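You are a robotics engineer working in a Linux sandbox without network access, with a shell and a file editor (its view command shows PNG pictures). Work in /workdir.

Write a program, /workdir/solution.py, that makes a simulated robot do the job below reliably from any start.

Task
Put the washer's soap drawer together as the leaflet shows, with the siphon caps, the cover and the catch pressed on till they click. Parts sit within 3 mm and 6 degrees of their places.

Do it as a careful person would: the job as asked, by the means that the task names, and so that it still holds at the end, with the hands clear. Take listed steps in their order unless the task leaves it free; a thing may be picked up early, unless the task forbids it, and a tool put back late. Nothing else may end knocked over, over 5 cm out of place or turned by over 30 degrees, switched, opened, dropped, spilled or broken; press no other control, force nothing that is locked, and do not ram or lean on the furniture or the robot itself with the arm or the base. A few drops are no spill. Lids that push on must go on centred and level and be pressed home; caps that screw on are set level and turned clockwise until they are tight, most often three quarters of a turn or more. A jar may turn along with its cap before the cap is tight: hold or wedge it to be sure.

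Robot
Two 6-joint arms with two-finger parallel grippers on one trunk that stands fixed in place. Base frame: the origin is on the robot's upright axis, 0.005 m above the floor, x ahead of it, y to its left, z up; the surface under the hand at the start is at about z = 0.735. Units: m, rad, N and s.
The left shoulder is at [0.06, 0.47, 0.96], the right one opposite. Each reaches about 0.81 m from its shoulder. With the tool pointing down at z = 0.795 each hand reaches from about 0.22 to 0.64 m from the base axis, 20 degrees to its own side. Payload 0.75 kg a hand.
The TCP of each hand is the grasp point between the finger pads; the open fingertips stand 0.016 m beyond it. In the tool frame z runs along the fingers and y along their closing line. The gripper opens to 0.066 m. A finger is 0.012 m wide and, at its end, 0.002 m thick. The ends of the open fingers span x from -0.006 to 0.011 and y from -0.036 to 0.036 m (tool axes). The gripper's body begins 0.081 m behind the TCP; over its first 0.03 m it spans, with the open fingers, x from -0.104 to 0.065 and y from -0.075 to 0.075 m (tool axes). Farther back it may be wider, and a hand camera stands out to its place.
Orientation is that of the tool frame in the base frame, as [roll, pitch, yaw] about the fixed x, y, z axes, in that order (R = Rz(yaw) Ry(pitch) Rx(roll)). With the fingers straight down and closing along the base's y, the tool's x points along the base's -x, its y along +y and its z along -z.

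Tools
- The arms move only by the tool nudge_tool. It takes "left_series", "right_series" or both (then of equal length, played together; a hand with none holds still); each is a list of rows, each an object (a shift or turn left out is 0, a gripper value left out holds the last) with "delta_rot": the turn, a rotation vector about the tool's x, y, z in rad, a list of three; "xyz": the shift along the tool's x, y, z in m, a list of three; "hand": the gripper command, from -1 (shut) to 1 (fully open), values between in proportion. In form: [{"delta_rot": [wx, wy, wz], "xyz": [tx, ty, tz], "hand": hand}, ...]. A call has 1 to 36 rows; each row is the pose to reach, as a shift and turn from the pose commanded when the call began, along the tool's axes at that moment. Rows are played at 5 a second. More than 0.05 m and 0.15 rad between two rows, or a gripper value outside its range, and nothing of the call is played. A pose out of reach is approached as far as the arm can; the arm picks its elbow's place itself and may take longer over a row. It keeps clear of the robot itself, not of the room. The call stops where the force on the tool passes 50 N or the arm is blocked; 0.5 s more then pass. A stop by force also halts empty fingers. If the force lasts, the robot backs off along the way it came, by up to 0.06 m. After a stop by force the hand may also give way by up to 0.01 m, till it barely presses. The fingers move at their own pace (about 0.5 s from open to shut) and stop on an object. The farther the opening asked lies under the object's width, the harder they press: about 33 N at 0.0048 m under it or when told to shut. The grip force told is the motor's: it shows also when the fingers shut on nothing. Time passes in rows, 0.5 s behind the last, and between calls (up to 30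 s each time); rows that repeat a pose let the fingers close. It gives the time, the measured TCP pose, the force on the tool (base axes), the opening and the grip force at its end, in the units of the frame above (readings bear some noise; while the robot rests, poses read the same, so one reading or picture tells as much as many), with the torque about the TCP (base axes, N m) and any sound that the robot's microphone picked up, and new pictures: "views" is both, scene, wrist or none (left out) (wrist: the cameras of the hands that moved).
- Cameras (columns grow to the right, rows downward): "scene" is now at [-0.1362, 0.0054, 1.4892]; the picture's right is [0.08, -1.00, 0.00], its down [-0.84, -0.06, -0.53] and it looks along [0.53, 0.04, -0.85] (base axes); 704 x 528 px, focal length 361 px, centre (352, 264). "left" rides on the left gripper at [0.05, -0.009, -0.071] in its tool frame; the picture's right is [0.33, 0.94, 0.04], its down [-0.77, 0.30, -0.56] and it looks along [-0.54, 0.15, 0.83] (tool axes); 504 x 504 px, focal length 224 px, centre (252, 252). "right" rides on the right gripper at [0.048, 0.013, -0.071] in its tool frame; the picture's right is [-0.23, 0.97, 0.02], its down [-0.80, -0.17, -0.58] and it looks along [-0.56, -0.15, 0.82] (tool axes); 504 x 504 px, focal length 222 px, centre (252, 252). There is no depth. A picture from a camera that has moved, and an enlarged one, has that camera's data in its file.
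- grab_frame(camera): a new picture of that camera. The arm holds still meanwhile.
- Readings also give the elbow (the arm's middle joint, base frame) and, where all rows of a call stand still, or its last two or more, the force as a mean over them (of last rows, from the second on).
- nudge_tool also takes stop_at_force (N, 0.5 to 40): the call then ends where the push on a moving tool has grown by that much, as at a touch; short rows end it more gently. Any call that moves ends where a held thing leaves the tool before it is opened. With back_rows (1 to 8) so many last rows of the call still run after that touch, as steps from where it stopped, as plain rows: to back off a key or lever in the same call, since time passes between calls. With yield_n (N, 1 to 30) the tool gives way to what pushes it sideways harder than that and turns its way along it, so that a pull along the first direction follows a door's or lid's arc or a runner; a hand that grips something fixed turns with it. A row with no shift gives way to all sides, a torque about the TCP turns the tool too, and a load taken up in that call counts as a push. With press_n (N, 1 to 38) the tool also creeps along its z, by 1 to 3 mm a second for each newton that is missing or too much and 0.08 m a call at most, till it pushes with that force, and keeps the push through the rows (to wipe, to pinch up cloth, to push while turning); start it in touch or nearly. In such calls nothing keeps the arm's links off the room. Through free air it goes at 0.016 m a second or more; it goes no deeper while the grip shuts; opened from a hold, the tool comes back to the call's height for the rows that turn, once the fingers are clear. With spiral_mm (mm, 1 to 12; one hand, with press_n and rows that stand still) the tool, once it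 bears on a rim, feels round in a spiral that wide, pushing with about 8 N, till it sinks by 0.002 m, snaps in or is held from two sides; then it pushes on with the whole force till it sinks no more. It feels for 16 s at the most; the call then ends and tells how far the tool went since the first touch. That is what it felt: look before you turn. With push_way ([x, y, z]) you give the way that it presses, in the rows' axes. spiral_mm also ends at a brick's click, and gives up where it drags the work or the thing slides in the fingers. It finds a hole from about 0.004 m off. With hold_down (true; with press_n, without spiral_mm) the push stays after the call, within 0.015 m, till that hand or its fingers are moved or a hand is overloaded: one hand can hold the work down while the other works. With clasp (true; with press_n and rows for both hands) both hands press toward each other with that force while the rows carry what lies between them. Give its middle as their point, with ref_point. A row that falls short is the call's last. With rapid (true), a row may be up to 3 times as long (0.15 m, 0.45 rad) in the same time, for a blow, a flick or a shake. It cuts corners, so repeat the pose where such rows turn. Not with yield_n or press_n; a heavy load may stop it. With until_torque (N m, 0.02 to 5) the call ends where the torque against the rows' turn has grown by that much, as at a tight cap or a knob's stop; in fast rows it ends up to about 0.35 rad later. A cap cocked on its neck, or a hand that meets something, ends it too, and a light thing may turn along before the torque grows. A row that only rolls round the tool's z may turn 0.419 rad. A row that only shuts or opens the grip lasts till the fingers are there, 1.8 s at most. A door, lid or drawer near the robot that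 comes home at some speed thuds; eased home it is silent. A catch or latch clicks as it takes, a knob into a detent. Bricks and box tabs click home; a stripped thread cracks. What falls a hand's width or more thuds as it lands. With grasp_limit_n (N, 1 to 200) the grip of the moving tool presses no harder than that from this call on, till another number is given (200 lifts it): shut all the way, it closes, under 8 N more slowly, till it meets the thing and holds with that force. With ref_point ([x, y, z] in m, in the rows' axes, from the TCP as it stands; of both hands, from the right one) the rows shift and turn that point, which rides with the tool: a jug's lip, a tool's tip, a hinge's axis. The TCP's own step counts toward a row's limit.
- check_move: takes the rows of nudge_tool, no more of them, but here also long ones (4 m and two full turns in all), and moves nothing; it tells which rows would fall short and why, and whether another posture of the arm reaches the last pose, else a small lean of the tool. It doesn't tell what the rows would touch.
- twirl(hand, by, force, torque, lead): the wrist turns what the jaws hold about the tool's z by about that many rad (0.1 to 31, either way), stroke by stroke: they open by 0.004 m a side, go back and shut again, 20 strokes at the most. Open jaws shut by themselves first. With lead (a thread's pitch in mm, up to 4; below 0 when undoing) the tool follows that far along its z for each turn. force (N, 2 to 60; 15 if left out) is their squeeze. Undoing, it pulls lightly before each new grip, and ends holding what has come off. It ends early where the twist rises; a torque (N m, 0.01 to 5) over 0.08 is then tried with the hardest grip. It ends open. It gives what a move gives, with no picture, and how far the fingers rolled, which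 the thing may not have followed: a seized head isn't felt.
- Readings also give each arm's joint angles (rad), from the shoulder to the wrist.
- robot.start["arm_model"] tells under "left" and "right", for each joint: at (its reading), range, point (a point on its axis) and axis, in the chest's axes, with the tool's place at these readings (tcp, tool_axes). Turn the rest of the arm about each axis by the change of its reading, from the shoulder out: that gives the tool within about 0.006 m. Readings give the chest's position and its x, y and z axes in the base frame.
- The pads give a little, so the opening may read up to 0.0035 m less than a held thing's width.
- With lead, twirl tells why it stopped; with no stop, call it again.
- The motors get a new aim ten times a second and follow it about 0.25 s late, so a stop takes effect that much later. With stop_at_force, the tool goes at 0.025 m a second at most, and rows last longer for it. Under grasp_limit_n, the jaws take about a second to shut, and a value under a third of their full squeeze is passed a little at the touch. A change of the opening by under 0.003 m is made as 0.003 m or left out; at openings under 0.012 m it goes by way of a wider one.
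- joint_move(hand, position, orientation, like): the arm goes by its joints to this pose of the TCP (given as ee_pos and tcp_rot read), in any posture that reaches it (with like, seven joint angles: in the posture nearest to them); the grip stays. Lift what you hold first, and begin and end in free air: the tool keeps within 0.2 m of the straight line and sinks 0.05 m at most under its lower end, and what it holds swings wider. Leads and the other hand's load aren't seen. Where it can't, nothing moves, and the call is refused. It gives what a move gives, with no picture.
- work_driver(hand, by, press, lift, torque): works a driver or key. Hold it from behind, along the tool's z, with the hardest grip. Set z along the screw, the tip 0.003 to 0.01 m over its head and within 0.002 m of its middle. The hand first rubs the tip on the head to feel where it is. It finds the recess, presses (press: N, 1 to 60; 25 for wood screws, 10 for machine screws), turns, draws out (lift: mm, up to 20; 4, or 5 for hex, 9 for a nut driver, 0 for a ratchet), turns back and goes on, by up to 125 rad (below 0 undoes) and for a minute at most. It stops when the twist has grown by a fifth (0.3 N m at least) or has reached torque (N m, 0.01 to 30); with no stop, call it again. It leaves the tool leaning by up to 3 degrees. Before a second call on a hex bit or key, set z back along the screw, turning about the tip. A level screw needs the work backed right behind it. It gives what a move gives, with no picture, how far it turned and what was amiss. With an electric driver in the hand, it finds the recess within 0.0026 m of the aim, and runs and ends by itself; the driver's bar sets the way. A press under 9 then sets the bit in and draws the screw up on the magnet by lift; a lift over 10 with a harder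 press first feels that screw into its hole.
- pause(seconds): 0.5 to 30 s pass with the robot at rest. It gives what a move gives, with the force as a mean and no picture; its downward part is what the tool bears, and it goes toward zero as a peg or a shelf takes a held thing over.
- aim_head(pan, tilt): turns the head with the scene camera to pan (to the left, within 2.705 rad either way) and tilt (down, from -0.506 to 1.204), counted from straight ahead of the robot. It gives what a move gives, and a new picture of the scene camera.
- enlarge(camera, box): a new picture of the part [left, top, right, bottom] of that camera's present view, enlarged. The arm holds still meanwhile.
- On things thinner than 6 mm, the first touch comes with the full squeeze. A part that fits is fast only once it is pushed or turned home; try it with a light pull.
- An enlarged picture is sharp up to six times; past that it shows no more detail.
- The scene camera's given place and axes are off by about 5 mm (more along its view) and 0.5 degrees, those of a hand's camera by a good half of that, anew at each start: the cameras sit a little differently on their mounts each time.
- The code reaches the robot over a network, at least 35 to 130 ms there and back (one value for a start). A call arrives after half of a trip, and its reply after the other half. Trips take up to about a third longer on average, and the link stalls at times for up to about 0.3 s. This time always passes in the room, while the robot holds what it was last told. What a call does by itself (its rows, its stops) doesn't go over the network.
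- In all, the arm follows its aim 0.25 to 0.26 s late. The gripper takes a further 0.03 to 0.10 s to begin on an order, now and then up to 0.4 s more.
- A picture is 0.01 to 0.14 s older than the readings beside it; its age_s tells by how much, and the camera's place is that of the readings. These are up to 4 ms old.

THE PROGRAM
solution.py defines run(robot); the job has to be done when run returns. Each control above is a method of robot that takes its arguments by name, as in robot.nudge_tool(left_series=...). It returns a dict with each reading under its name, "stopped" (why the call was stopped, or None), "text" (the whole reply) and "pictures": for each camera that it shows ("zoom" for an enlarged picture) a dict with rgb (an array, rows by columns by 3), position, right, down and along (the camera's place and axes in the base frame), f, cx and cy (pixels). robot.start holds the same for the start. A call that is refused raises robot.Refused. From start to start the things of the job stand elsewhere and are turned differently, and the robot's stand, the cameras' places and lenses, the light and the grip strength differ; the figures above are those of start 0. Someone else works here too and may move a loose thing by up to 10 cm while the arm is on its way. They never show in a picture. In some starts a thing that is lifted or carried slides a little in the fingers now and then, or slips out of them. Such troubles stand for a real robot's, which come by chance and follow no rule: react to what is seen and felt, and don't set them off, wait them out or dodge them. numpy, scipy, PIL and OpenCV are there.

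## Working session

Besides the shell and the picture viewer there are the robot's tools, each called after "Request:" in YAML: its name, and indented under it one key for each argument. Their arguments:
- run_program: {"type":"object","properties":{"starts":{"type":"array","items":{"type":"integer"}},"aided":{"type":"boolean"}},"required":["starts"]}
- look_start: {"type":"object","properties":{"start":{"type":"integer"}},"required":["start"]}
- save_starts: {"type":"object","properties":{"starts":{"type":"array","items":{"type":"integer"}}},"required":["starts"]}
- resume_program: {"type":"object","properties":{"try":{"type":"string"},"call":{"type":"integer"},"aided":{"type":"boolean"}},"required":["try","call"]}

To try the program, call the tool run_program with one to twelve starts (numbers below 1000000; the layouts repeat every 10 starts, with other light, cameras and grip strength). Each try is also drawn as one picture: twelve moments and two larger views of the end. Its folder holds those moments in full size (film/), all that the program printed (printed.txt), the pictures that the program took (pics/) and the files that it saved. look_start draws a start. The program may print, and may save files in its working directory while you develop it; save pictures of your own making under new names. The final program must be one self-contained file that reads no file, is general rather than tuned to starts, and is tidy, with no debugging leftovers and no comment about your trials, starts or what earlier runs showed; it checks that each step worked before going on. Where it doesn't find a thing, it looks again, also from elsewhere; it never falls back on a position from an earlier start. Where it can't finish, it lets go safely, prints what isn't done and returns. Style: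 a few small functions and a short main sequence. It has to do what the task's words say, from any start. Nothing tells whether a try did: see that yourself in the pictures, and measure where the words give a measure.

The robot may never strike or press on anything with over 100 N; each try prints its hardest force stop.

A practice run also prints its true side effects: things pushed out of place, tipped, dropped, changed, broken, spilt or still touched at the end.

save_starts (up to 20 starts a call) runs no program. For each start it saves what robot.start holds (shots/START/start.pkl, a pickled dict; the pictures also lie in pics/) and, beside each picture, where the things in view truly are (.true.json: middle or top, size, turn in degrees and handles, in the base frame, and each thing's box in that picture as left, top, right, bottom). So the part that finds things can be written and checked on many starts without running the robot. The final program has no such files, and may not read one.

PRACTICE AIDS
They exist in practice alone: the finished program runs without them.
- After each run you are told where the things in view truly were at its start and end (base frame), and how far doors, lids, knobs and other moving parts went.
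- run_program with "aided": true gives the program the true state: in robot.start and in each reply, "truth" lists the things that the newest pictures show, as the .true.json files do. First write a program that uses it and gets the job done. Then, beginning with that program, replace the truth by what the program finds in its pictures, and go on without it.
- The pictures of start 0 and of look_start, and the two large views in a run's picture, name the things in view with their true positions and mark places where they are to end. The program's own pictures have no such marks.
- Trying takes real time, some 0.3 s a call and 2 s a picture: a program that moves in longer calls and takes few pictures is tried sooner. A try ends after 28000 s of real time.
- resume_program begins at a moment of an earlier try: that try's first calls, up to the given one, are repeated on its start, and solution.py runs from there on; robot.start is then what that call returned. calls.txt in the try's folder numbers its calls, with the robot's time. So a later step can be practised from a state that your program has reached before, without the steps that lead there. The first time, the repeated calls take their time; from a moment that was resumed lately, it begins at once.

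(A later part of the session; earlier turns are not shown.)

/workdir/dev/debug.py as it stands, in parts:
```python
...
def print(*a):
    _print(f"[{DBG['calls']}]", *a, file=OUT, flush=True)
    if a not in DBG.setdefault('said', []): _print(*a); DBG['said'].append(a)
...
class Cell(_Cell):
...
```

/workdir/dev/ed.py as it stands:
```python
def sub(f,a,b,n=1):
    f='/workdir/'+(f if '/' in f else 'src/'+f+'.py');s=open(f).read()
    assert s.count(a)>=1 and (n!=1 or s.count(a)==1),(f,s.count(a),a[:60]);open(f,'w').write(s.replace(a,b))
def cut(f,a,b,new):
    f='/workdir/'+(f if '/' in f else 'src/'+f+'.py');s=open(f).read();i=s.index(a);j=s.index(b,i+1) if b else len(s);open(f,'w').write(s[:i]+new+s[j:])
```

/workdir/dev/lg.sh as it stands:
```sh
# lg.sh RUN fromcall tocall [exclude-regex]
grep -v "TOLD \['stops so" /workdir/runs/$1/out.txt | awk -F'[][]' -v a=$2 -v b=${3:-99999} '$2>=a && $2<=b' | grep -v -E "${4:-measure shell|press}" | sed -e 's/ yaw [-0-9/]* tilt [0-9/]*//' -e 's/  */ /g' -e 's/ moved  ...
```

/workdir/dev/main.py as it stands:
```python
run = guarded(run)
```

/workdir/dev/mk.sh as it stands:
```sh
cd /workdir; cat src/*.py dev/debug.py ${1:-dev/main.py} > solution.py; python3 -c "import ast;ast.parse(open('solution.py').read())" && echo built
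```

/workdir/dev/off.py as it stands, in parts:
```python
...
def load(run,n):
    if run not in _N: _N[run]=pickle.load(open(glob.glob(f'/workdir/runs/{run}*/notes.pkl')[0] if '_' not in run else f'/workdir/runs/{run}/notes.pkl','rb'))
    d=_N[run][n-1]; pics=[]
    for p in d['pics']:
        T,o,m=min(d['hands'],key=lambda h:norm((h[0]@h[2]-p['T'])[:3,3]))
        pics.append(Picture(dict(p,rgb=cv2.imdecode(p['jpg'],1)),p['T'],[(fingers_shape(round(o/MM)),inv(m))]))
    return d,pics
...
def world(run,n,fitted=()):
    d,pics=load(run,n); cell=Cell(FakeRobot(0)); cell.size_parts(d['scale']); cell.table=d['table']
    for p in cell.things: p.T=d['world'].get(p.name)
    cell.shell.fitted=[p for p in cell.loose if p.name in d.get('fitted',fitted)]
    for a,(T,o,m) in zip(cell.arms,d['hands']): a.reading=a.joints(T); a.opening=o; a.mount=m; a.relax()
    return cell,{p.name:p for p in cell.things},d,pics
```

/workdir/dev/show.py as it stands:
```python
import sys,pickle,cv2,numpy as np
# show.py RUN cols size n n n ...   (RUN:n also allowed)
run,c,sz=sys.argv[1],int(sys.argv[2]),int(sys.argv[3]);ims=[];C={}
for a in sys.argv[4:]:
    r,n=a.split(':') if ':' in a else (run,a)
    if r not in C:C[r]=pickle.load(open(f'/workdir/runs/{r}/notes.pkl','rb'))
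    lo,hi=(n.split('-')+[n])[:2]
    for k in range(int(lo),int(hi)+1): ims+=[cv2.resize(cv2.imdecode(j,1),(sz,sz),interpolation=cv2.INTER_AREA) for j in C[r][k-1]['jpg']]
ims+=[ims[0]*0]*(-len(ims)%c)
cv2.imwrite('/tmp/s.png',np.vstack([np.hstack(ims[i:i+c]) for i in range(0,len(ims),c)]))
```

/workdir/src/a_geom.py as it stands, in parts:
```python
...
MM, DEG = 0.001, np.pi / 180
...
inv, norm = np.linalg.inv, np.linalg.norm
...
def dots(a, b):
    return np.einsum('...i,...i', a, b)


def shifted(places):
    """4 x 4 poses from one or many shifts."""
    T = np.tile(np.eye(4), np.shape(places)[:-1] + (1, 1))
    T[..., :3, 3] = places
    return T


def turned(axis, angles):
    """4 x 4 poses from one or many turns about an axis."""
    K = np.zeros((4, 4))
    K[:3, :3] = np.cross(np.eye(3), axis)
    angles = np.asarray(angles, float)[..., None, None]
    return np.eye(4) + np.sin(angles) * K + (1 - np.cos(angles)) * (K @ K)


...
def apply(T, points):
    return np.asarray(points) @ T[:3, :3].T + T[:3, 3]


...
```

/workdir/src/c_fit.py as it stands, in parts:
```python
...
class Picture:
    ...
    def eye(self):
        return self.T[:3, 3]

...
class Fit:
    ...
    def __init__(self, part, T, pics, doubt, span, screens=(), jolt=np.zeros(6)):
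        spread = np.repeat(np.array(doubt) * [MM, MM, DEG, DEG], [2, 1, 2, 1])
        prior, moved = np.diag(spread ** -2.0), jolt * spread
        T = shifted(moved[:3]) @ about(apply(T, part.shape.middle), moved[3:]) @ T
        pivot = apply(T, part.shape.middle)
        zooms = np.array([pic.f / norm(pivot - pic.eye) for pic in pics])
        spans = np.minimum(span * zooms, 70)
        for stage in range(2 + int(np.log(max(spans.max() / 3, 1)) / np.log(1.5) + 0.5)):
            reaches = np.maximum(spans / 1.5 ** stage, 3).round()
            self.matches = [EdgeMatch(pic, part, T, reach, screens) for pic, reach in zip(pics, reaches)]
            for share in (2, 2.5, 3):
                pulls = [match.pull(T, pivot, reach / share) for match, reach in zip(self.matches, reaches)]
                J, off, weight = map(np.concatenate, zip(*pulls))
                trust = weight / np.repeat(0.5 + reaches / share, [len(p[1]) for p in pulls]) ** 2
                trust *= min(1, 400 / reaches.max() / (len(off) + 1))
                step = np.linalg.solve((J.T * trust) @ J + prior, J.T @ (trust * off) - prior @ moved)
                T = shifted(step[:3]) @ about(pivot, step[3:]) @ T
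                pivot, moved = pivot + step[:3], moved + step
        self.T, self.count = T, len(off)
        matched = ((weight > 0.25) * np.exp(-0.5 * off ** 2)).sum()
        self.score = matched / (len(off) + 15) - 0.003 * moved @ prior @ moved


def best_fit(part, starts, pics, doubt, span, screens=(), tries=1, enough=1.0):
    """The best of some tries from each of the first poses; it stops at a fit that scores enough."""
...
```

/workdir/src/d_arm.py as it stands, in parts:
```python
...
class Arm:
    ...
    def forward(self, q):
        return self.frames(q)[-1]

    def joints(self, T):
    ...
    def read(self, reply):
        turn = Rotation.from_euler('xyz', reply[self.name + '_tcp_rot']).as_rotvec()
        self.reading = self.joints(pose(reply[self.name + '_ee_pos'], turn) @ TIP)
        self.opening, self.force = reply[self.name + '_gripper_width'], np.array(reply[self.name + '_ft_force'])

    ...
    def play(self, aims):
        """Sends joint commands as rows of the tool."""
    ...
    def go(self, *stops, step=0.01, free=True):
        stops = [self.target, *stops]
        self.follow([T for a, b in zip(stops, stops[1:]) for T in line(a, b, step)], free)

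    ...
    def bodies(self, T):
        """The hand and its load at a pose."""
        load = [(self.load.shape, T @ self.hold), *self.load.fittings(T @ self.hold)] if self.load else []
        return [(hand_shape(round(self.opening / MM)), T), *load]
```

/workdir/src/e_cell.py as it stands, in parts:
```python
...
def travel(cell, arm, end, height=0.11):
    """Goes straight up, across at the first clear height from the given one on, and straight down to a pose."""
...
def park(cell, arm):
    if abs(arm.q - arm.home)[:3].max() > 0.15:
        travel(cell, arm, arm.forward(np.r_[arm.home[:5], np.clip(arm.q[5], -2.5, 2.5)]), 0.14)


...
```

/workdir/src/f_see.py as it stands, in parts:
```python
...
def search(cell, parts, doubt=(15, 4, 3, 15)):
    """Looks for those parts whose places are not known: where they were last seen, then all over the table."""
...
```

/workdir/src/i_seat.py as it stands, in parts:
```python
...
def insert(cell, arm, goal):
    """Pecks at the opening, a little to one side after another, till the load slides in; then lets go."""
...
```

```bash
cd /workdir && cat > dev/pecks.py <<'E'
import sys,re
for run in sys.argv[1:]:
    print(run); L=[re.sub(r' +',' ',l.strip()).replace('[ ','[').replace(' ]',']') for l in open(f'/workdir/runs/{run}/out.txt') if ' steer ' in l or ' sight ' in l]
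    grp=[]
    for l in L:
        if ' steer ' in l: grp.append(re.findall(r'\[([^\]]*)\]',l))
        else:
            if len(grp)>1:
                s=re.findall(r'\[([^\]]*)\]',l); name=re.search(r'sight ([a-z ]*)',l)[1]
                print(s[0],name,'|',' > '.join(' '.join(g[2].split()[:3]) for g in grp[1:3]),'| n',len(grp),'seen',s[1],'Fz',s[2].split()[2],'T',s[3] if len(s)>3 else '')
            grp=[]
E
python3 dev/pecks.py 022_start1 | tail -n +16; python3 dev/pecks.py 022_start3
```

```text
443 cover  | -1.4 -1.7 12.9 > -1.6 1.8 7.4 | n 3 seen -1. 0.8 6.6 0.7 1.3 0.3 Fz 6.7 T -0.3 -1.4 6.3
455 cover  | -1.5 0.3 11.7 > -0.2 0.2 4.2 | n 4 seen -0.3 0.5 2. 0.1 0.5 0.1 Fz 8.9 T -0.3 -1.4 1.3
507 comb  | -0.6 0.1 61.1 > 0.3 1. 51.2 | n 10 seen -1.4 -0.5 1.5 -0.3 0.3 0.1 Fz 7.8 T -1.6 -1.9 0.6
545 gate  | 0.3 0.5 60.5 > -0.8 0.2 51.4 | n 10 seen -1.2 -0.1 0.4 0.3 0.2 0. Fz 10.2 T -0.8 -2.8 0.6
610 catch  | -0.3 -0.8 19.9 > -0.9 -0.6 15.7 | n 4 seen -0.6 -1.7 15.4 0.3 -0.3 0.1 Fz 24.8 T -0.1 -3.3 13.6
622 catch  | 0.4 0.5 19.8 > 0. -0.6 15.6 | n 4 seen -0.3 -2.5 15.2 -0.6 -0.6 0.2 Fz 28. T 0.3 -4.2 13.6
635 catch  | 0.1 0.5 21. > -1. 0.3 11. | n 5 seen -0.1 0.3 1. 0.5 0.7 0. Fz 10.7 T 0.3 -2. -0.4
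688 front  | 0.6 0.5 65.6 > 0.5 0.7 58.6 | n 10 seen 2.2 8.4 -13.9 11.7 -4.2 -0.8 Fz 2. T -0.1 -2.4 -0.5
022_start3
216 rear cap  | -0.3 0.3 40.7 > -0.5 1.4 33.2 | n 8 seen 0.6 0.9 2. -0.4 -1. 0. Fz 5.6 T -0.7 -0.9 1.1
270 front cap  | -0.1 1.9 40. > -0.7 -0.8 33.1 | n 8 seen -1.1 0.7 2.1 0.3 0.7 -0. Fz 5.8 T -1.1 -1.9 1.1
316 cover  | -0.9 -0.5 10.8 > -0.3 0.4 2.9 | n 4 seen 0.7 1.1 1.2 0.5 -0.4 0.2 Fz 7.3 T 0.6 -1.6 0.9
358 comb  | 0.1 -0.8 61.1 > 2.1 1.5 56.6 | n 4 seen 3.2 1. 53.9 -0. 2.1 -0.2 Fz 12. T -1. 0.3 55.4
370 comb  | 2.3 3.9 63.7 > 1.4 1.5 55.9 | n 4 seen 2.1 1.2 53.6 0.7 3.4 -0.4 Fz 11.8 T -2.2 -0.5 54.4
382 comb  | -0.4 -0.2 61.4 > 3. 2.4 57.1 | n 4 seen 3.4 2.6 56.2 -0.8 0.9 0.3 Fz 16.1 T -1.9 1.4 56.4
394 comb  | -1. -0.9 61.1 > 2.2 0.4 57.2 | n 4 seen 3.3 -0.1 55.3 0.4 2.6 -0.6 Fz 13.2 T -1.4 -1.7 54.4
406 comb  | 1.4 1.8 61.8 > 2.8 1.4 57.2 | n 4 seen 2.9 0.9 54. 0.3 3.6 3.4 Fz 12.7 T 0.5 -3. 54.4
417 comb  | 0.5 -0.6 61. > 1.7 0.2 58.2 | n 3 seen 2.1 -0.5 58.1 -1.2 -2.1 0.7 Fz 9.5 T -3.6 -3.3 58.4
493 comb  | 0.4 0.1 62.2 > 1. 0.2 52. | n 10 seen -0.4 0.5 1. 0.5 -0.1 -0. Fz 10.8 T -1.4 -1.7 -0.6
537 gate  | 0.8 -1. 61.5 > 2. 1.2 56.7 | n 4 seen 3.2 0.5 54. -0. 2.3 -0.2 Fz 12. T -0.5 -1.5 55.4
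549 gate  | -1. -0.1 61.6 > 1.8 2.2 57.2 | n 4 seen 2.6 1. 54.3 1.5 3. -0.5 Fz 11.8 T 0.2 -1.9 55.4
561 gate  | -0.7 1.1 61.5 > 2.9 2.3 56.9 | n 4 seen 2.2 2.5 56.5 0.2 0.8 1. Fz 13.5 T -1.4 0.4 57.4
579 gate  | -1. 0.8 61.6 > 3.2 -1.7 55.1 | n 10 seen 7.2 0.6 0.3 1. -2. -0.4 Fz 5.1 T 0.2 -1.9 0.4
653 catch  | 0.2 -0.2 19.8 > 1.4 1.6 17.9 | n 3 seen 1.1 1.1 18.1 0.5 -0.8 -0.6 Fz 8.6 T 1.7 -1.3 16.2
664 catch  | 1.7 -0.4 21.1 > 2.2 1.6 18. | n 3 seen 2. 0.9 18.1 0.8 -1.1 -0. Fz 10.5 T 2.9 -0.5 16.2
675 catch  | -0.1 0.6 18.7 > 1.6 3. 17.8 | n 3 seen 0.2 1.8 16. 0.4 -0.6 -0. Fz 9.2 T 2. 0.6 14.2
687 catch  | 0.2 0.1 20.6 > 0.9 0.4 15.7 | n 4 seen 0.2 -0.6 15.9 1.4 -1.4 0.7 Fz 16.7 T 0.7 -2.1 13.2
698 catch  | 0.8 0.8 20.7 > 1.8 1.9 17.7 | n 3 seen 2. 1.8 18. 0.7 -0.6 0.2 Fz 7.9 T 2.1 0.7 16.2
711 catch  | -0.9 -1.7 18.3 > -1.1 0.8 11. | n 5 seen -1.3 0.3 2.5 0.3 0.7 -0. Fz 9.7 T -1.1 -1.8 0.2
754 front  | -0.3 1. 67.1 > 1.3 -0.7 60. | n 4 seen 1.2 0.5 55.5 1.6 4.3 -0. Fz 7.1 T 4.7 -2.8 55.3
773 front  | -0.7 -0.5 65.6 > 0.7 1.3 60. | n 11 seen 1. 0.7 -0.3 -0. -0.1 -0.4 Fz 1.6 T -1.2 -2.1 0.3
```

```bash
cd /workdir && sh dev/lg.sh 022_start3 345 360 "steer"; sh dev/lg.sh 022_start3 570 590 "steer"; sh dev/lg.sh 022_start3 644 653 "steer"
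```

```text
[346] #83 measure comb 0.67/273 err[-4 -6 -1]
[349] #84 measure shell 0.84/980 err[-2 -4 1]
[349] #85 measure comb 0.67/255 err[-2 -7 0]
[349] sight comb [4.6 1.4 95.4 0.5 -2.4 0.9] [1.4 -0.4 2.2] TRUE [-0.1 0.1 95.4]
[352] #86 measure shell 0.81/1003 err[-2 -4 1]
[352] #87 measure comb 0.66/261 err[-2 -8 -1]
[352] sight comb [1.6 -0. 71.7 0.2 -0.7 -1.] [-2.7 2.5 1.6] TRUE [-3.3 -1.4 72.4]
[358] #88 measure shell 0.79/934 err[-2 -4 1]
[358] #89 measure comb 0.63/271 err[-2 -9 -2]
[358] sight comb [3.2 1. 53.9 -0. 2.1 -0.2] [0.9 -1.2 12.] TRUE [-1. 0.3 55.4]
[579] #167 measure shell 0.67/566 err[-3 -4 1]
[579] #168 measure gate 0.52/84 err[-1 -10 0]
[579] sight gate [7.2 0.6 0.3 1. -2. -0.4] [1. -0.4 5.1] TRUE [0.2 -1.9 0.4]
[586] #169 measure shell 0.70/625 err[-3 -6 1]
[586] #170 measure gate 0.50/172 err[-3 -7 1]
[586] sight gate [0.3 0. -0.2 -0.1 0.3 -0.2] [-6.8 5.7 0.5] TRUE [0.2 -1.9 -0.6]
[586] station 2.3 [(2.3, [0.41, 0.1], -81)]
[586] plan catch right 13.1 149 [(60, 0, 0.4, 0, [0.51, -0.3]), (60, 0, 0.4, 0, [0.53, -0.33]), (66, 0, 1.6, 45, [0.53, -0.33]), (
[590] #171 measure catch 0.85/162 err[-9 -5 0]
[645] #182 measure shell 0.72/480 err[-3 -6 2]
[645] #183 measure catch 0.56/168 err[-3 -6 3]
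[645] sight catch [-2.9 -2. 47.6 -0.7 -0.9 0.7] [1.8 -0.9 2.3] TRUE [-2.7 -3.7 45.2]
[648] #184 measure shell 0.73/438 err[-3 -6 2]
[648] #185 measure catch 0.57/168 err[-2 -6 2]
[648] sight catch [2.5 -2.2 32. 0.3 0.4 0.2] [-6.1 4.5 1.5] TRUE [3.2 -4.6 30.2]
[653] #186 measure shell 0.73/384 err[-3 -6 1]
[653] #187 measure catch 0.64/166 err[-2 -6 2]
[653] sight catch [1.1 1.1 18.1 0.5 -0.8 -0.6] [-0.7 1.1 8.6] TRUE [1.7 -1.3 16.2]
```

```bash
cd /workdir && python3 dev/show.py 022_start3 3 504 87 168 185 022_start1:$(grep -m1 -A3 "^\[50[0-2]\] #" runs/022_start1/out.txt | grep -m1 "measure comb" | sed 's/.*#\([0-9]*\) .*/\1/') 184
```

```text
Traceback (most recent call last):
  File "/workdir/dev/show.py", line 8, in <module>
    for k in range(int(lo),int(hi)+1): ims+=[cv2.resize(cv2.imdecode(j,1),(sz,sz),interpolation=cv2.INTER_AREA) for j in C[r][k-1]['jpg']]
                   ~~~^^^^
ValueError: invalid literal for int() with base 10: ''
```

View /tmp/s.png

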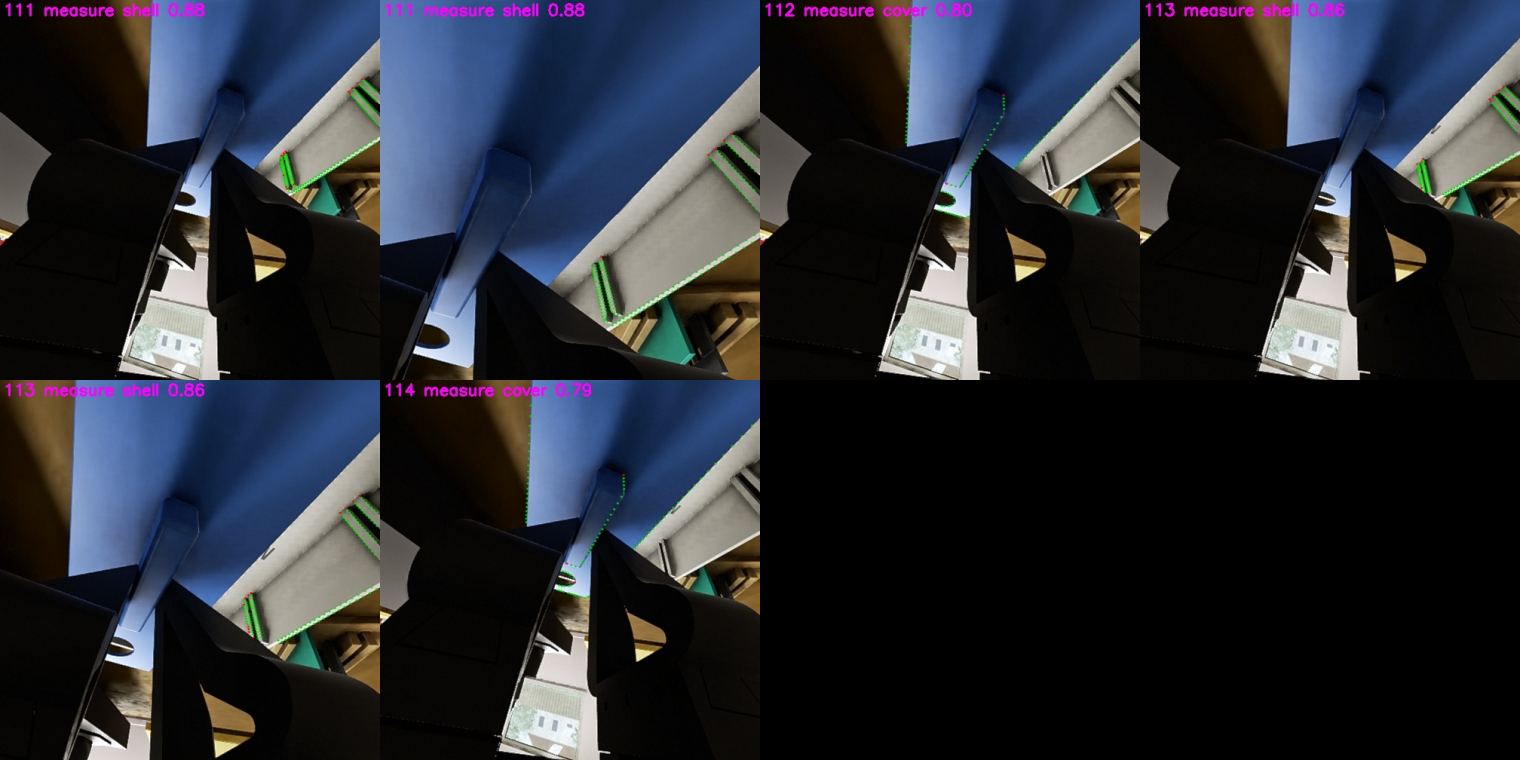

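```bash
cd /workdir && python3 dev/show.py 022_start3 3 504 87 168 185
```

```text
(no output)
```

View /tmp/s.png

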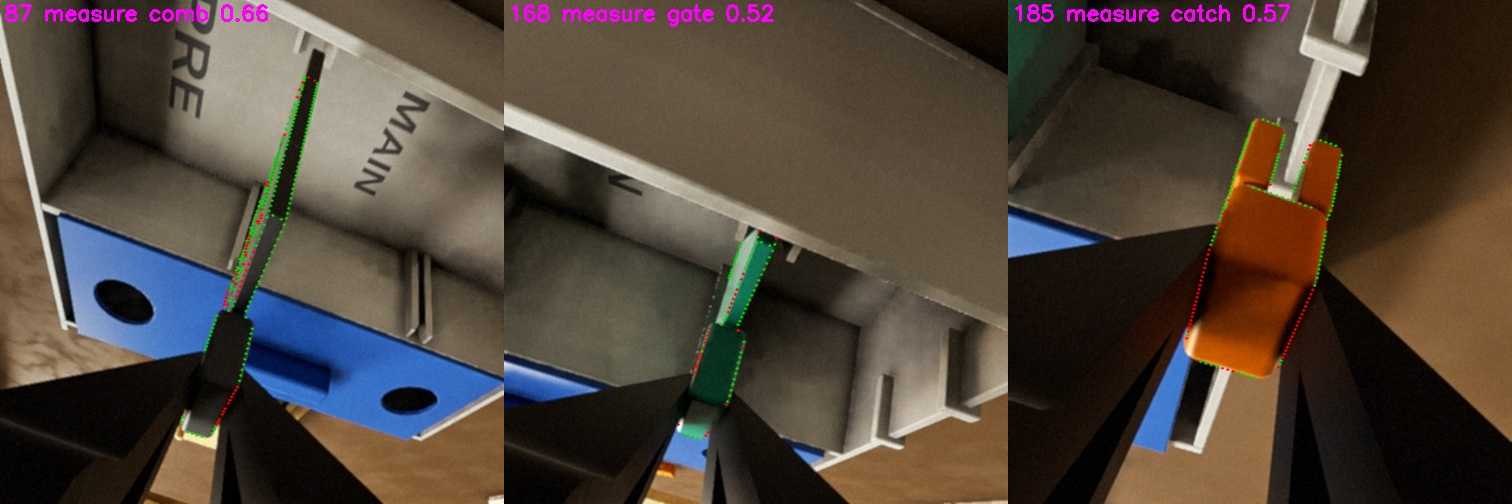

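```bash
cd /workdir && grep -h "measure catch\|closed catch" runs/022_start3/out.txt runs/022_start1/out.txt | cut -c1-40 | awk '{printf "%s %s; ", $2=="closed"?"closed "$4:$2, $5}'; cat dev/fitparts.py | cut -c1-220 | head -24; python3 dev/show.py 022_start3 3 504 172 176 180 181 022_start1:25 022_start1:199
```

```text
#171 0.85/162; #172 0.72/165; closed 22.5 32.4; #173 0.75/149; #174 0.70/143; #175 0.76/142; #176 0.86/144; closed 22.3 32.4; #177 0.59/108; #178 0.57/113; #179 0.79/152; #180 0.79/178; closed 12.6 22.8; #181 0.54/169; #183 0.56/168; #185 0.57/168; #187 0.64/166; #189 0.56/168; #191 0.60/167; #193 0.63/167; #195 0.56/167; #197 0.56/169; #199 0.63/165; #201 0.54/168; #203 0.55/170; #205 0.60/169; #207 0.54/167; #209 0.56/168; #211 0.64/169; #213 0.54/168; #215 0.55/167; #217 0.59/135; #219 0.68/124; #221 0.67/124; #191 0.80/140; #192 0.82/120; closed 22.3 32.1; #193 0.66/115; #194 0.60/111; #195 0.84/90; #196 0.75/104; closed 12.6 22.6; #197 0.59/95; #199 0.50/82; #201 0.54/82; #203 0.66/81; #205 0.63/81; #207 0.65/85; #209 0.55/119; #211 0.54/117; #213 0.54/118; #215 0.67/68; #217 0.57/125; #219 0.64/117; exec(open('dev/ba.py').read())
L=pickle.load(open('runs/005_start0/log.pkl','rb'))
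s=.956;z=.735
def pics(i):
    h=[k for k in L[i]['pictures']][0]
    return [Picture(L[i]['pictures'][h]),Picture(L[i+1]['pictures']['zoom'])]
def at(x,y,zz,yaw,R=np.eye(4),off=(0,0,0)): return pose((x,y,zz),Z*yaw*DEG)@R@scaled(s)@pose(-np.array(off)*MM)
C={'cover':([34,37,40],[at(.507,.27,z,-92)]),
'front':([43,46,49,52,55,58],[at(.575,.392,z,-178,off=(0,-4,0))]),
'gate':([62,65,68,71,74,77],[at(.471,-.077,.779,112,off=(0,0,36))]),
'comb':([62,68,71,77],[at(.505,-.063,.779,121,off=(0,0,36))]),
'catch':([80,83,86],[at(.611,-.035,.741,48+a,turned(X,np.pi/2),(0,0,14)) for a in (0,180)]),
'cap':([95,98,101],[at(.614,-.292,.746,a,turned(Y,85*DEG),(0,0,23)) for a in range(0,360,30)]),
'board':([89,92,62,65,68,71,74,77],[at(.511,-.102,z,-68+a) for a in (0,180)])}
if __name__=='__main__':
  for n in sys.argv[1:]:
    idx,T0=C[n];fn=globals()[n];S=fn(P[n]);pp=[pics(i) for i in idx]
    Ts=[max((search(S,T,p,25 if len(T0)<3 else 6) for T in T0),key=lambda f:f.score).T for p in pp]
    print(n);p,fits=bundle(fn,P[n],pp,Ts,7)
    pickle.dump((p,[f.T for f in fits]),open(f'/tmp/{n}.pkl','wb'))
    cv2.imwrite(f'/tmp/{n}.png',tile([draw(q[1],f) for q,f in zip(pp,fits)],3))
```

View /tmp/s.png

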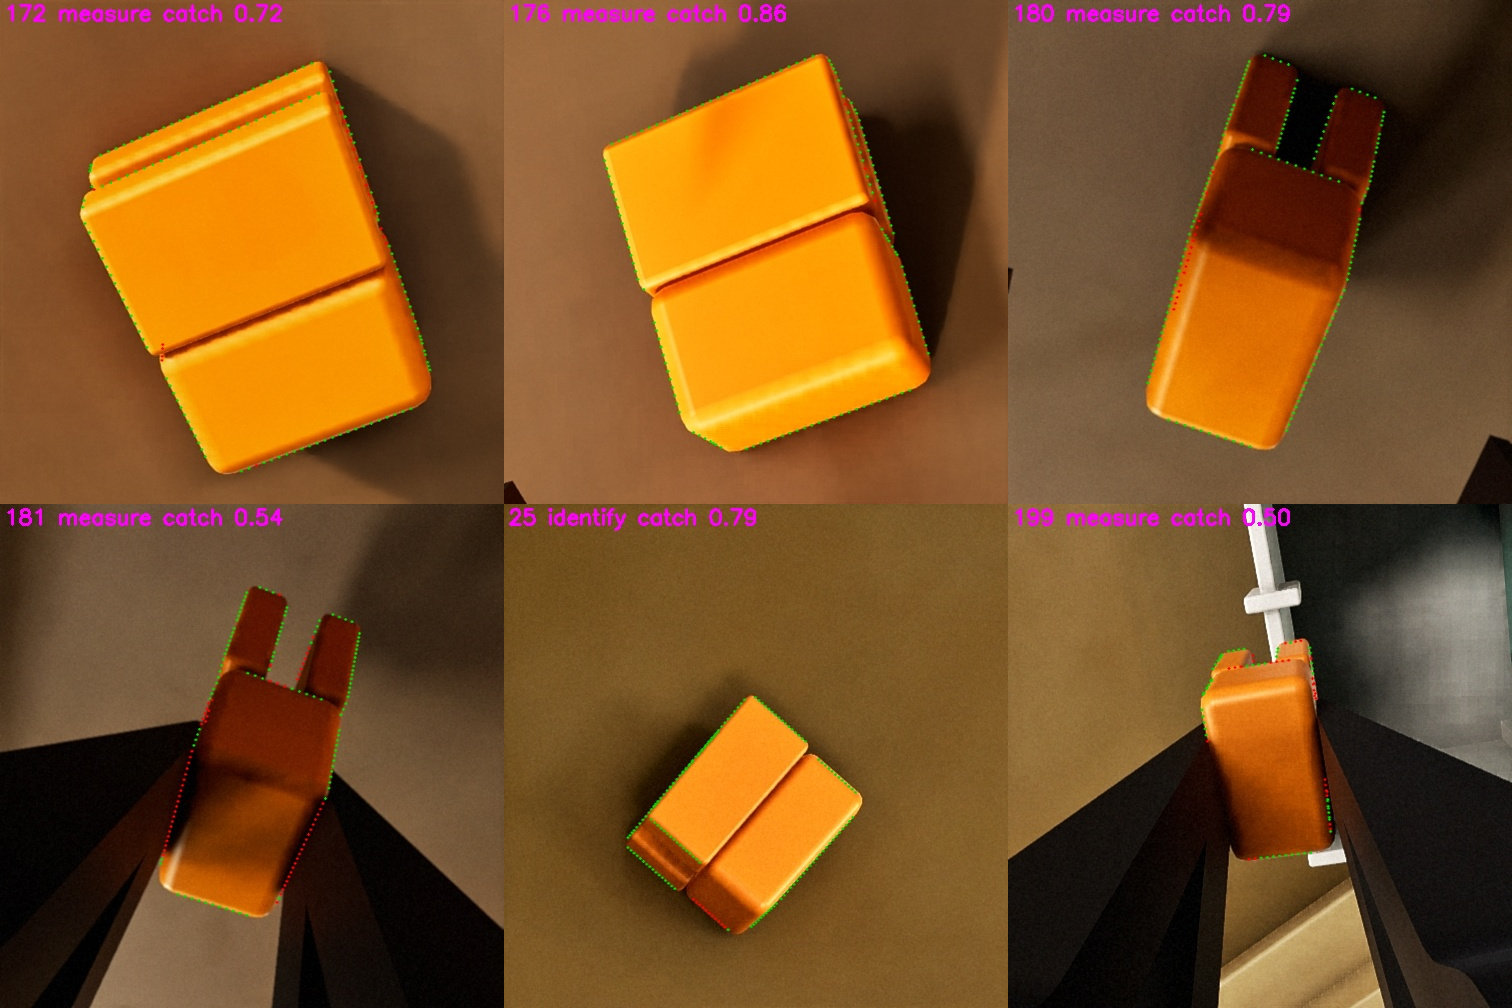

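```bash
cd /workdir && python3 - <<'E'
import pickle,numpy as np
np.set_printoptions(precision=2,suppress=True,linewidth=200)
D=np.pi/180;S=np.array([0.17, 0.76, 0.3, 0.14, 0.15, 0.14])*D
for run in ('025_start1','022_start1','022_start3'):
    M=pickle.load(open(f'runs/{run}/moves.pkl','rb'))
    if run[:3]=='025': M=[m for i,m in enumerate(M[-108:]) if (i//6)%6<3]
    for arm in ('right','left'):
      A=[m for m in M if m[1] and m[2]<=3 and m[8][2]>0.85 and m[0]==arm]
      if len(A)<10: continue
      print(run,arm,len(A))
      l0,l1,q0,g,r=[np.array([m[k] for m in A]) for k in (3,4,5,7,8)]; e=(r-g)/D; n=np.array([m[2] for m in A])
      for j in (0,1,2,3,4):
        flip=(l0[:,j]*l1[:,j]<-0.8*S[j]**2); same=(l0[:,j]*l1[:,j]>0.8*S[j]**2); x=e[:,j]*np.sign(l1[:,j])
        print('  j',j,*[f'{nm} n{k.sum()} {x[k].mean():+.2f}±{x[k].std():.2f}' for nm,k in (('flip',flip),('same',same),('same1',same&(n==1))) if k.any()])
E
```

```text
025_start1 right 48
  j 0 flip n30 +0.03±0.11 same n13 +0.01±0.05 same1 n3 -0.01±0.02
  j 1 flip n12 -0.24±0.25 same n35 +0.01±0.15 same1 n12 -0.03±0.12
  j 2 flip n14 -0.13±0.46 same n29 +0.04±0.28 same1 n10 +0.03±0.24
  j 3 flip n3 +0.16±0.05 same n39 +0.00±0.05 same1 n14 -0.00±0.05
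  j 4 flip n11 -0.03±0.41 same n37 -0.03±0.27 same1 n15 +0.01±0.31
022_start1 right 75
  j 0 flip n30 +0.04±0.12 same n38 -0.00±0.10 same1 n6 +0.04±0.10
  j 1 flip n9 -0.19±0.25 same n66 +0.00±0.16 same1 n10 +0.02±0.12
  j 2 flip n22 -0.15±0.33 same n53 +0.00±0.23 same1 n8 +0.14±0.19
  j 3 flip n21 -0.05±0.18 same n46 -0.01±0.23 same1 n7 -0.07±0.24
  j 4 flip n14 +0.08±0.22 same n61 -0.01±0.23 same1 n9 -0.01±0.24
022_start1 left 12
  j 0 flip n2 -0.05±0.03 same n10 +0.00±0.08
  j 1 same n12 +0.03±0.16
  j 2 flip n2 -0.22±0.22 same n10 +0.09±0.30
  j 3 flip n6 -0.09±0.24 same n5 +0.10±0.17
  j 4 same n12 +0.03±0.17
022_start3 right 19
  j 0 flip n3 +0.03±0.08 same n16 -0.00±0.10 same1 n2 -0.05±0.03
  j 1 flip n1 -0.09±0.00 same n17 +0.00±0.15 same1 n2 +0.04±0.08
  j 2 flip n4 -0.23±0.14 same n15 -0.01±0.26 same1 n1 -0.13±0.00
  j 3 flip n6 -0.09±0.21 same n13 +0.04±0.19 same1 n1 +0.26±0.00
  j 4 flip n5 -0.16±0.27 same n14 +0.04±0.26 same1 n1 +0.48±0.00
022_start3 left 80
  j 0 flip n61 +0.11±0.13 same n17 +0.02±0.11 same1 n1 -0.12±0.00
  j 1 flip n17 -0.16±0.27 same n62 +0.01±0.16 same1 n9 -0.00±0.13
  j 2 flip n33 -0.08±0.35 same n45 +0.02±0.25 same1 n5 +0.10±0.18
  j 3 flip n26 -0.19±0.46 same n50 +0.04±0.18 same1 n8 +0.14±0.20
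  j 4 flip n19 -0.03±0.38 same n61 -0.02±0.27 same1 n9 +0.08±0.25
```

```bash
cd /workdir && cat > dev/exp4.py <<'E'
@guarded
def run(robot):
    cell = Cell(robot); arm = cell.arms[0]; park(cell, cell.arms[1]); r = .52; R = {}
    T0 = shifted([.06 + r * np.cos(1.15), -.47 + r * np.sin(1.15), .84]) @ turned(Z, 1.15) @ turned(Y, 180 * DEG) @ turned(Z, .5)
    travel(cell, arm, shifted(Z * .03) @ T0)
    def seq(name, f, n, pre):
        arm.go(T0); a0 = arm.aim; arm.play([f(a0, pre)]); out = []
        for i in range(n):
            arm.play([f(a0, pre + i + 1)]); out.append(np.r_[arm.aim, arm.reading])
        R[name] = np.array(out); arm.play([a0]); arm.go(shifted(Z * .02) @ T0)
    seq('z.5', lambda a, i: arm.joints(shifted(-Z * i * .0005) @ arm.forward(a)), 24, 30)
    seq('z2', lambda a, i: arm.joints(shifted(-Z * i * .002) @ arm.forward(a)), 20, 8)
    for j, d, pre in ((0, .03, 30), (1, .06, 40), (2, .1, 20), (4, .1, 20)):
        seq(f'j{j}', lambda a, i: a + np.eye(6)[j] * d * DEG * i, 24, pre)
    pickle.dump(R, open('R.pkl', 'wb'))
E
sh dev/mk.sh dev/exp4.py
```

```text
built
```

Request:
run_program:
  starts: [1]
  aided: true

```text
start 1: the program ran to its end; ended at 178 s after 166 calls; force stops 0; side effects: none; picture: runs/026_start1/film.png
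truly, at the start (base frame, m): soap drawer shell middle [0.475, -0.082, 0.766], turned 92.0 degrees; liquid gate middle [0.443, -0.232, 0.782], turned 91.0 degrees; powder comb middle [0.47, -0.258, 0.782], turned 85.0 degrees; drawer front middle [0.577, 0.315, 0.777], turned 89.0 degrees; siphon cap middle [0.497, -0.474, 0.745], turned -66.0 degrees; siphon cap middle [0.665, -0.33, 0.745], turned 46.0 degrees; softener cover middle [0.474, 0.117, 0.747], turned -111.0 degrees; drawer catch middle [0.578, -0.259, 0.741], turned -49.0 degrees; slotted board middle [0.46, -0.296, 0.747], turned -90.0 degrees
truly, at the end (base frame, m): soap drawer shell middle [0.475, -0.082, 0.766], turned 92.0 degrees; liquid gate middle [0.443, -0.232, 0.782], turned 91.0 degrees; powder comb middle [0.47, -0.258, 0.782], turned 85.0 degrees; drawer front middle [0.577, 0.315, 0.777], turned 89.0 degrees; siphon cap middle [0.497, -0.474, 0.745], turned -66.0 degrees; siphon cap middle [0.665, -0.33, 0.745], turned 46.0 degrees; softener cover middle [0.474, 0.117, 0.747], turned -111.0 degrees; slotted board middle [0.46, -0.296, 0.747], turned -90.0 degrees
```

```bash
cd /workdir && python3 - <<'E'
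import pickle,numpy as np
R=pickle.load(open('runs/026_start1/R.pkl','rb'))
for k,v in R.items():
    print(k); v=np.degrees(v)
    for j in (0,1,2,4):
        x=((v[:,6+j]-v[0,6+j])*100).round().astype(int)
        print('  ',j,f'cmd {(v[-1,j]-v[0,j])*100/(len(v)-1):.1f}/step:',*np.diff(x))
E
```

```text
z.5
   0 cmd 0.0/step: -2 0 1 -2 1 0 -1 -2 1 4 -2 -6 0 6 0 0 -2 1 0 -2 3 0 0
   1 cmd 4.2/step: -2 0 21 -2 19 -4 6 -3 11 15 -2 -2 0 29 0 0 -2 2 0 4 16 0 0
   2 cmd 2.5/step: 4 0 -9 4 -6 28 -5 13 4 -18 8 12 0 -8 0 0 4 -2 0 19 2 0 0
   4 cmd -6.6/step: -17 0 3 -17 1 -38 13 -24 -16 19 -21 -21 0 5 0 0 -17 -6 0 -18 -2 0 0
z2
   0 cmd 0.0/step: 1 -1 0 -2 2 8 0 -1 1 -2 -1 3 5 -1 3 -1 -3 0 4
   1 cmd 17.5/step: 1 25 24 24 16 8 13 18 11 17 18 8 23 19 19 18 32 23 1
   2 cmd 8.3/step: 22 -1 5 -2 1 35 6 -1 28 16 20 11 12 2 30 9 0 2 -2
   4 cmd -25.9/step: -34 -18 -34 -12 -27 -33 -28 -8 -49 -33 -28 -30 -23 -22 -33 -22 -9 -25 -32
j0
   0 cmd 3.0/step: 0 4 0 0 13 0 0 5 0 3 0 0 11 -1 0 0 12 3 0 -2 0 14 0
   1 cmd 0.0/step: 0 2 0 0 1 0 0 -1 0 11 0 0 1 4 0 0 -3 -6 0 9 0 7 0
   2 cmd 0.0/step: 0 -2 0 0 5 1 0 3 0 -22 0 0 14 -6 0 0 6 10 0 -12 0 -6 0
   4 cmd 0.0/step: 0 0 0 0 -1 -1 0 -2 0 17 0 0 -15 6 0 0 3 -15 0 13 0 0 0
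j1
   0 cmd 0.0/step: 0 1 0 2 -2 0 -1 4 0 -3 0 0 -2 0 0 2 0 3 0 0 0 0 -3
   1 cmd 6.0/step: 0 1 0 33 10 0 -1 12 0 -2 28 0 25 -1 0 0 0 32 0 0 0 0 31
   2 cmd 0.0/step: 0 15 0 11 0 0 4 -10 0 7 -13 0 -1 4 0 7 0 -10 0 0 0 0 -11
   4 cmd 0.0/step: 0 -16 0 35 1 0 -3 8 0 -16 -2 0 7 -3 0 -18 0 15 0 0 0 0 13
j2
   0 cmd 0.0/step: -1 0 0 0 -4 3 0 1 0 0 0 0 -3 0 2 0 0 -2 0 0 2 1 -2
   1 cmd 0.0/step: 16 2 -2 0 -1 0 0 -1 0 0 -3 0 13 -3 2 -6 0 1 0 0 -2 8 1
   2 cmd 10.0/step: 12 1 3 0 72 0 0 2 0 0 -1 0 -15 10 18 60 0 38 0 0 16 -1 17
   4 cmd 0.0/step: 36 -3 -2 0 -26 5 0 -1 0 0 6 0 45 -7 1 -33 0 -16 0 0 0 14 -7
j4
   0 cmd 0.0/step: -2 0 2 -29 0 0 -1 0 -5 0 2 1 0 0 0 4 0 -2 -1 0 1 4 -1
   1 cmd 0.0/step: 1 0 -8 5 0 0 3 0 15 0 -4 3 0 0 0 -4 0 -2 -2 0 2 3 -4
   2 cmd 0.0/step: -1 0 13 -8 0 0 12 0 -9 0 7 -5 0 0 0 6 0 4 3 0 -3 -5 7
   4 cmd 10.0/step: 11 0 -17 56 0 0 -6 0 66 0 -3 37 0 0 0 18 0 8 -2 0 2 54 -4
```

```bash
cd /workdir && sh dev/lg.sh 022_start3 735 775 "measure|sight" | cut -c1-100; python3 - <<'E'
import json,glob,numpy as np
for n in range(10):
    f=sorted(glob.glob(f'/workdir/shots/{n}/**/*scene*.true.json',recursive=True))[0]
    d=json.load(open(f)); d=d.get('things',d) if isinstance(d,dict) else d
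    print(n,*[f"{t['name'].split()[-1]} {t['centre'][0]:.2f},{t['centre'][1]:.2f} r{min(np.hypot(t['centre'][0]-.06,t['centre'][1]-s*.47) for s in (-1,1)):.2f} y{t['yaw']:.0f};" for t in d if t['name'].split()[-1] in('front','cover')])
E
```

```text
[738] at grasp front [0.1 1.49 0.96]
[739] closed front 18.5 28.1
[749] steer [0. 0. 71.68] [0.4 -2.2 72.8 -0. 0.1 0.4] [0.8 0.4 1.2]
[750] steer [0. 0. 66.68] [-0.3 1. 67.1 -0. 0. 0.5] [0.1 -0.3 0.9]
[751] steer [0. 0. 57.68] [1.3 -0.7 60. -0. -0.1 -0.] [0.9 -1.7 4.8]
[752] steer [0. 0. 50.1] [5.4 -2.1 55.3 0.2 -0.6 -0.2] [0.7 -3.4 7.1]
[755] steer [0. 0. 93.68] [-1.7 -1.4 91. 1.1 5.4 0.4] [0.5 -0.4 -5.9]
[761] steer [0. 0. 71.68] [-0.5 -1.8 70. 0.3 -0.6 -0.1] [0.5 -1.7 0.6]
[762] steer [0. 0. 66.68] [-0.7 -0.5 65.6 0.1 -0.3 0.1] [-3.5 4.6 0.]
[763] steer [0. 0. 57.68] [0.7 1.3 60. 0.1 -0.6 0.2] [0.5 -0.1 2.3]
[764] steer [0. 0. 50.1] [1. 1.9 53. 0.2 -0.5 0.3] [0.8 -1. 1.7]
[765] steer [0. 0. 42.51] [1.2 1.9 44.3 0.2 -0.6 0.4] [1. -0.1 1.]
[766] steer [0. 0. 34.93] [0.6 1.8 38.4 0.2 -0.5 0.4] [0.9 -1. 1.7]
[767] steer [0. 0. 27.34] [1. 1.6 30.2 0.2 -0.5 0.3] [-0.1 0.6 -0.4]
[768] steer [0. 0. 19.76] [1.1 1.7 22.7 0.2 -0.5 0.5] [0. -0.3 1.1]
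[769] steer [0. 0. 12.17] [2.1 1.7 14.5 0.1 -0.5 0.1] [0.2 0.9 1.3]
[770] steer [0. 0. 4.59] [2.5 1.8 7.5 0.1 -0.6 0.2] [1.3 -0.9 1.5]
[771] steer [0. 0. -3.] [2.6 1.9 -0.3 0.1 -0.6 0.2] [-0.2 -0.3 1.6]
0 front 0.57,0.39 r0.52 y-178; cover 0.51,0.27 r0.49 y-92;
1 front 0.58,0.32 r0.54 y89; cover 0.47,0.12 r0.54 y-111;
2 front 0.67,0.18 r0.68 y-97; cover 0.41,0.13 r0.49 y95;
3 front 0.60,0.52 r0.54 y18; cover 0.66,0.26 r0.64 y73;
4 front 0.60,0.30 r0.57 y108; cover 0.46,0.32 r0.42 y-30;
5 front 0.53,0.30 r0.50 y83; cover 0.56,0.10 r0.63 y-108;
6 front 0.67,0.26 r0.64 y77; cover 0.49,0.30 r0.46 y138;
7 front 0.46,0.36 r0.42 y150; cover 0.40,0.15 r0.47 y93;
8 front 0.43,0.30 r0.41 y15; cover 0.52,0.17 r0.55 y-84;
9 front 0.62,0.29 r0.59 y7; cover 0.44,0.09 r0.54 y-92;
```

```bash
cd /workdir && cp -r src /tmp/src_c3 && cat > dev/fittest.py <<'E'
exec(open('/workdir/dev/off.py').read())
import time
def cases(run):
    L=open(f'/workdir/runs/{run}/out.txt').read().split('\n'); L=[l for l in L if '#' in l]
    g=lambda l:(int(re.search(r'#(\d+)',l)[1]),np.array(re.search(r'err\[([^\]]*)\]',l)[1].split(),float))
    for a,b in zip(L,L[1:]):
        if 'measure shell' in a and 'measure' in b and 'shell' not in b and a.split()[0]==b.split()[0]: yield g(a),g(b)
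res={}; t0=time.time()
for run in sys.argv[2:]:
    for k,((na,ea),(nb,eb)) in enumerate(cases(run)):
        if k%int(sys.argv[1]): continue
        cell,P,d,pics=world(run,nb); part=P[d['part']]; ds,_=load(run,na)
        if ds['score']<.55: continue
        bias=ds['T'][:3,1]*1.5-Z   # truth's shell centre
        f=best_fit(part,[d['T']],pics,(2,2,3,3),.003,cell.bodies(part),10)
        mv=(apply(f.T,part.shape.middle)-apply(d['T'],part.shape.middle))/MM
        R=ds['T'][:3,:3].T
        res.setdefault((part.name[-5:],run[-1],part.name in d['fitted']),[]).append([*(R@(eb-ea)),*(R@(eb-ea+mv)),d['score'],f.score])
for k,v in sorted(res.items()):
    v=np.array(v); print(*k,len(v),'old',v[:,:3].mean(0).round(1),v[:,:3].std(0).round(1),'new',v[:,3:6].mean(0).round(1),v[:,3:6].std(0).round(1),'score',v[:,6:].mean(0),v[:,7].min().round(2))
print(time.time()-t0)
E
python3 dev/fittest.py 2 022_start1 022_start3 | grep -v True
python3 - <<'E'
import sys; sys.path.insert(0,'/workdir/dev')
from ed import *
sub('c_fit','''                trust = weight / np.repeat''','''                leverage = dots(J @ inv(J.T @ J + 4 * prior), J)
                worth = 0.5 + 0.5 * leverage * len(off) / (leverage.sum() + 1e-9)  # rare directions count more
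                trust = worth * weight / np.repeat''')
sub('c_fit',"matched = ((weight > 0.25) * np.exp(-0.5 * off ** 2)).sum()","matched = worth @ ((weight > 0.25) * np.exp(-0.5 * off ** 2))")
E
python3 dev/fittest.py 2 022_start1 022_start3 | sed 's/old.*new//'
```

```text
catch 1 False 4 old [0.4 0.2 0.5] [0.4 0.2 0.5] new [0.4 0.2 0.5] [0.4 0.2 0.5] score [0.56 0.57] 0.55
catch 3 False 9 old [0.7 0.  0.9] [0.5 0.6 0.6] new [0.7 0.  0.9] [0.5 0.6 0.6] score [0.57 0.57] 0.54
comb 1 False 2 old [-0.  -0.   0.5] [0.  0.  0.5] new [-0.  -0.   0.5] [0.  0.  0.5] score [0.66 0.67] 0.65
comb 3 False 10 old [ 4.3  0.6 -1.4] [2.  1.2 0.7] new [ 4.   0.6 -1.3] [1.8 1.2 0.6] score [0.63 0.64] 0.57
cover 1 False 12 old [ 0.6 -1.7 -0.7] [1.  0.8 0.5] new [ 0.6 -1.6 -0.7] [1.  0.8 0.5] score [0.76 0.76] 0.71
cover 3 False 2 old [-0.1 -0.5 -0.5] [0.1 0.5 0.5] new [-0.1 -0.5 -0.5] [0.1 0.5 0.5] score [0.71 0.71] 0.71
front 1 False 2 old [-0.3  0.4  3.6] [0.3 0.4 3.6] new [-0.4  0.5  3.6] [0.2 0.4 3.7] score [0.71 0.71] 0.68
front 3 False 3 old [-0.3  0.4 -0.7] [0.5 0.4 0.5] new [-0.3  0.4 -0.7] [0.1 0.5 0.4] score [0.71 0.71] 0.66
gate 1 False 2 old [ 0.2  0.7 -1. ] [0.2 0.7 0. ] new [ 0.1  0.7 -1. ] [0.2 0.7 0.1] score [0.59 0.59] 0.43
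gate 3 False 6 old [ 4.6  0.4 -1.3] [0.5 0.5 0.5] new [ 4.5  0.4 -1.3] [0.4 0.5 0.4] score [0.63 0.64] 0.61
r cap 1 False 2 old [0.4 0.3 0. ] [0.4 0.3 0. ] new [ 0.5  0.2 -0. ] [0.5 0.2 0. ] score [0.61 0.61] 0.48
r cap 3 False 2 old [ 1.  -0.2 -0. ] [0. 0. 0.] new [ 1.1 -0.2  0. ] [0.1 0.1 0. ] score [0.6  0.61] 0.61
t cap 1 False 10 old [-1.5 -1.3 -0.8] [0.7 1.  0.4] new [-1.7 -1.5 -0.7] [0.7 1.  0.4] score [0.52 0.52] 0.47
t cap 3 False 1 old [0. 0. 0.] [0. 0. 0.] new [-0. -0. -0.] [0. 0. 0.] score [0.8  0.78] 0.78
35.97601342201233
catch 1 False 4  [0.4 0.2 0.5] [0.4 0.2 0.5] score [0.56 0.59] 0.56
catch 1 True 1  [0.9 0.4 1.9] [0. 0. 0.] score [0.57 0.59] 0.59
catch 3 False 9  [0.8 0.  0.8] [0.5 0.6 0.6] score [0.57 0.58] 0.55
catch 3 True 1  [1.1 0.9 2. ] [0. 0. 0.] score [0.67 0.69] 0.69
comb 1 False 2  [ 0.1 -0.   0.2] [0.2 0.  0.8] score [0.66 0.66] 0.62
comb 3 False 10  [ 4.   0.4 -1.3] [1.9 0.9 0.7] score [0.63 0.6 ] 0.55
comb 3 True 1  [-0.5  2.3  3.3] [0. 0. 0.] score [0.42 0.52] 0.52
cover 1 False 12  [ 0.6 -1.7 -0.6] [1.  0.9 0.5] score [0.76 0.76] 0.71
cover 1 True 1  [0.  0.  0.1] [0. 0. 0.] score [0.84 0.84] 0.84
cover 3 False 2  [-0.  -0.3 -0.6] [0.  0.3 0.4] score [0.71 0.72] 0.71
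cover 3 True 1  [-0.1 -1.  -0.9] [0. 0. 0.] score [0.81 0.79] 0.79
front 1 False 2  [-0.2  0.4  3.6] [0.4 0.4 3.6] score [0.71 0.74] 0.71
front 1 True 6  [-4.6 -0.4 -7. ] [0.9 1.  3.4] score [0.11 0.11] 0.06
front 3 False 3  [-0.3  0.4 -0.7] [0.2 0.5 0.4] score [0.71 0.73] 0.69
gate 1 False 2  [ 0.2  0.7 -0.9] [0.2 0.7 0. ] score [0.59 0.62] 0.5
gate 1 True 1  [-0.5  0.9 -0.9] [0. 0. 0.] score [0.53 0.58] 0.58
gate 3 False 6  [ 4.3  0.3 -1.1] [0.4 0.5 0.4] score [0.63 0.62] 0.58
gate 3 True 1  [ 1.  -0.1  0.1] [0. 0. 0.] score [0.5 0.5] 0.5
r cap 1 False 2  [ 0.5  0.2 -0. ] [0.5 0.2 0. ] score [0.61 0.56] 0.41
r cap 1 True 1  [ 0. -0. -1.] [0. 0. 0.] score [0.46 0.46] 0.46
r cap 3 False 2  [ 1.1 -0.2  0. ] [0.1 0.1 0. ] score [0.6  0.62] 0.61
r cap 3 True 1  [ 0.9 -0.2 -1.1] [0. 0. 0.] score [0.59 0.61] 0.61
t cap 1 False 10  [-1.9 -1.3 -0.6] [0.7 0.9 0.4] score [0.52 0.53] 0.46
t cap 1 True 1  [ 0.  0. -0.] [0. 0. 0.] score [0.62 0.61] 0.61
t cap 3 False 1  [-0. -0. -0.] [0. 0. 0.] score [0.8  0.77] 0.77
t cap 3 True 1  [-1.   0.2 -2. ] [0. 0. 0.] score [0.66 0.64] 0.64
35.475913524627686
```

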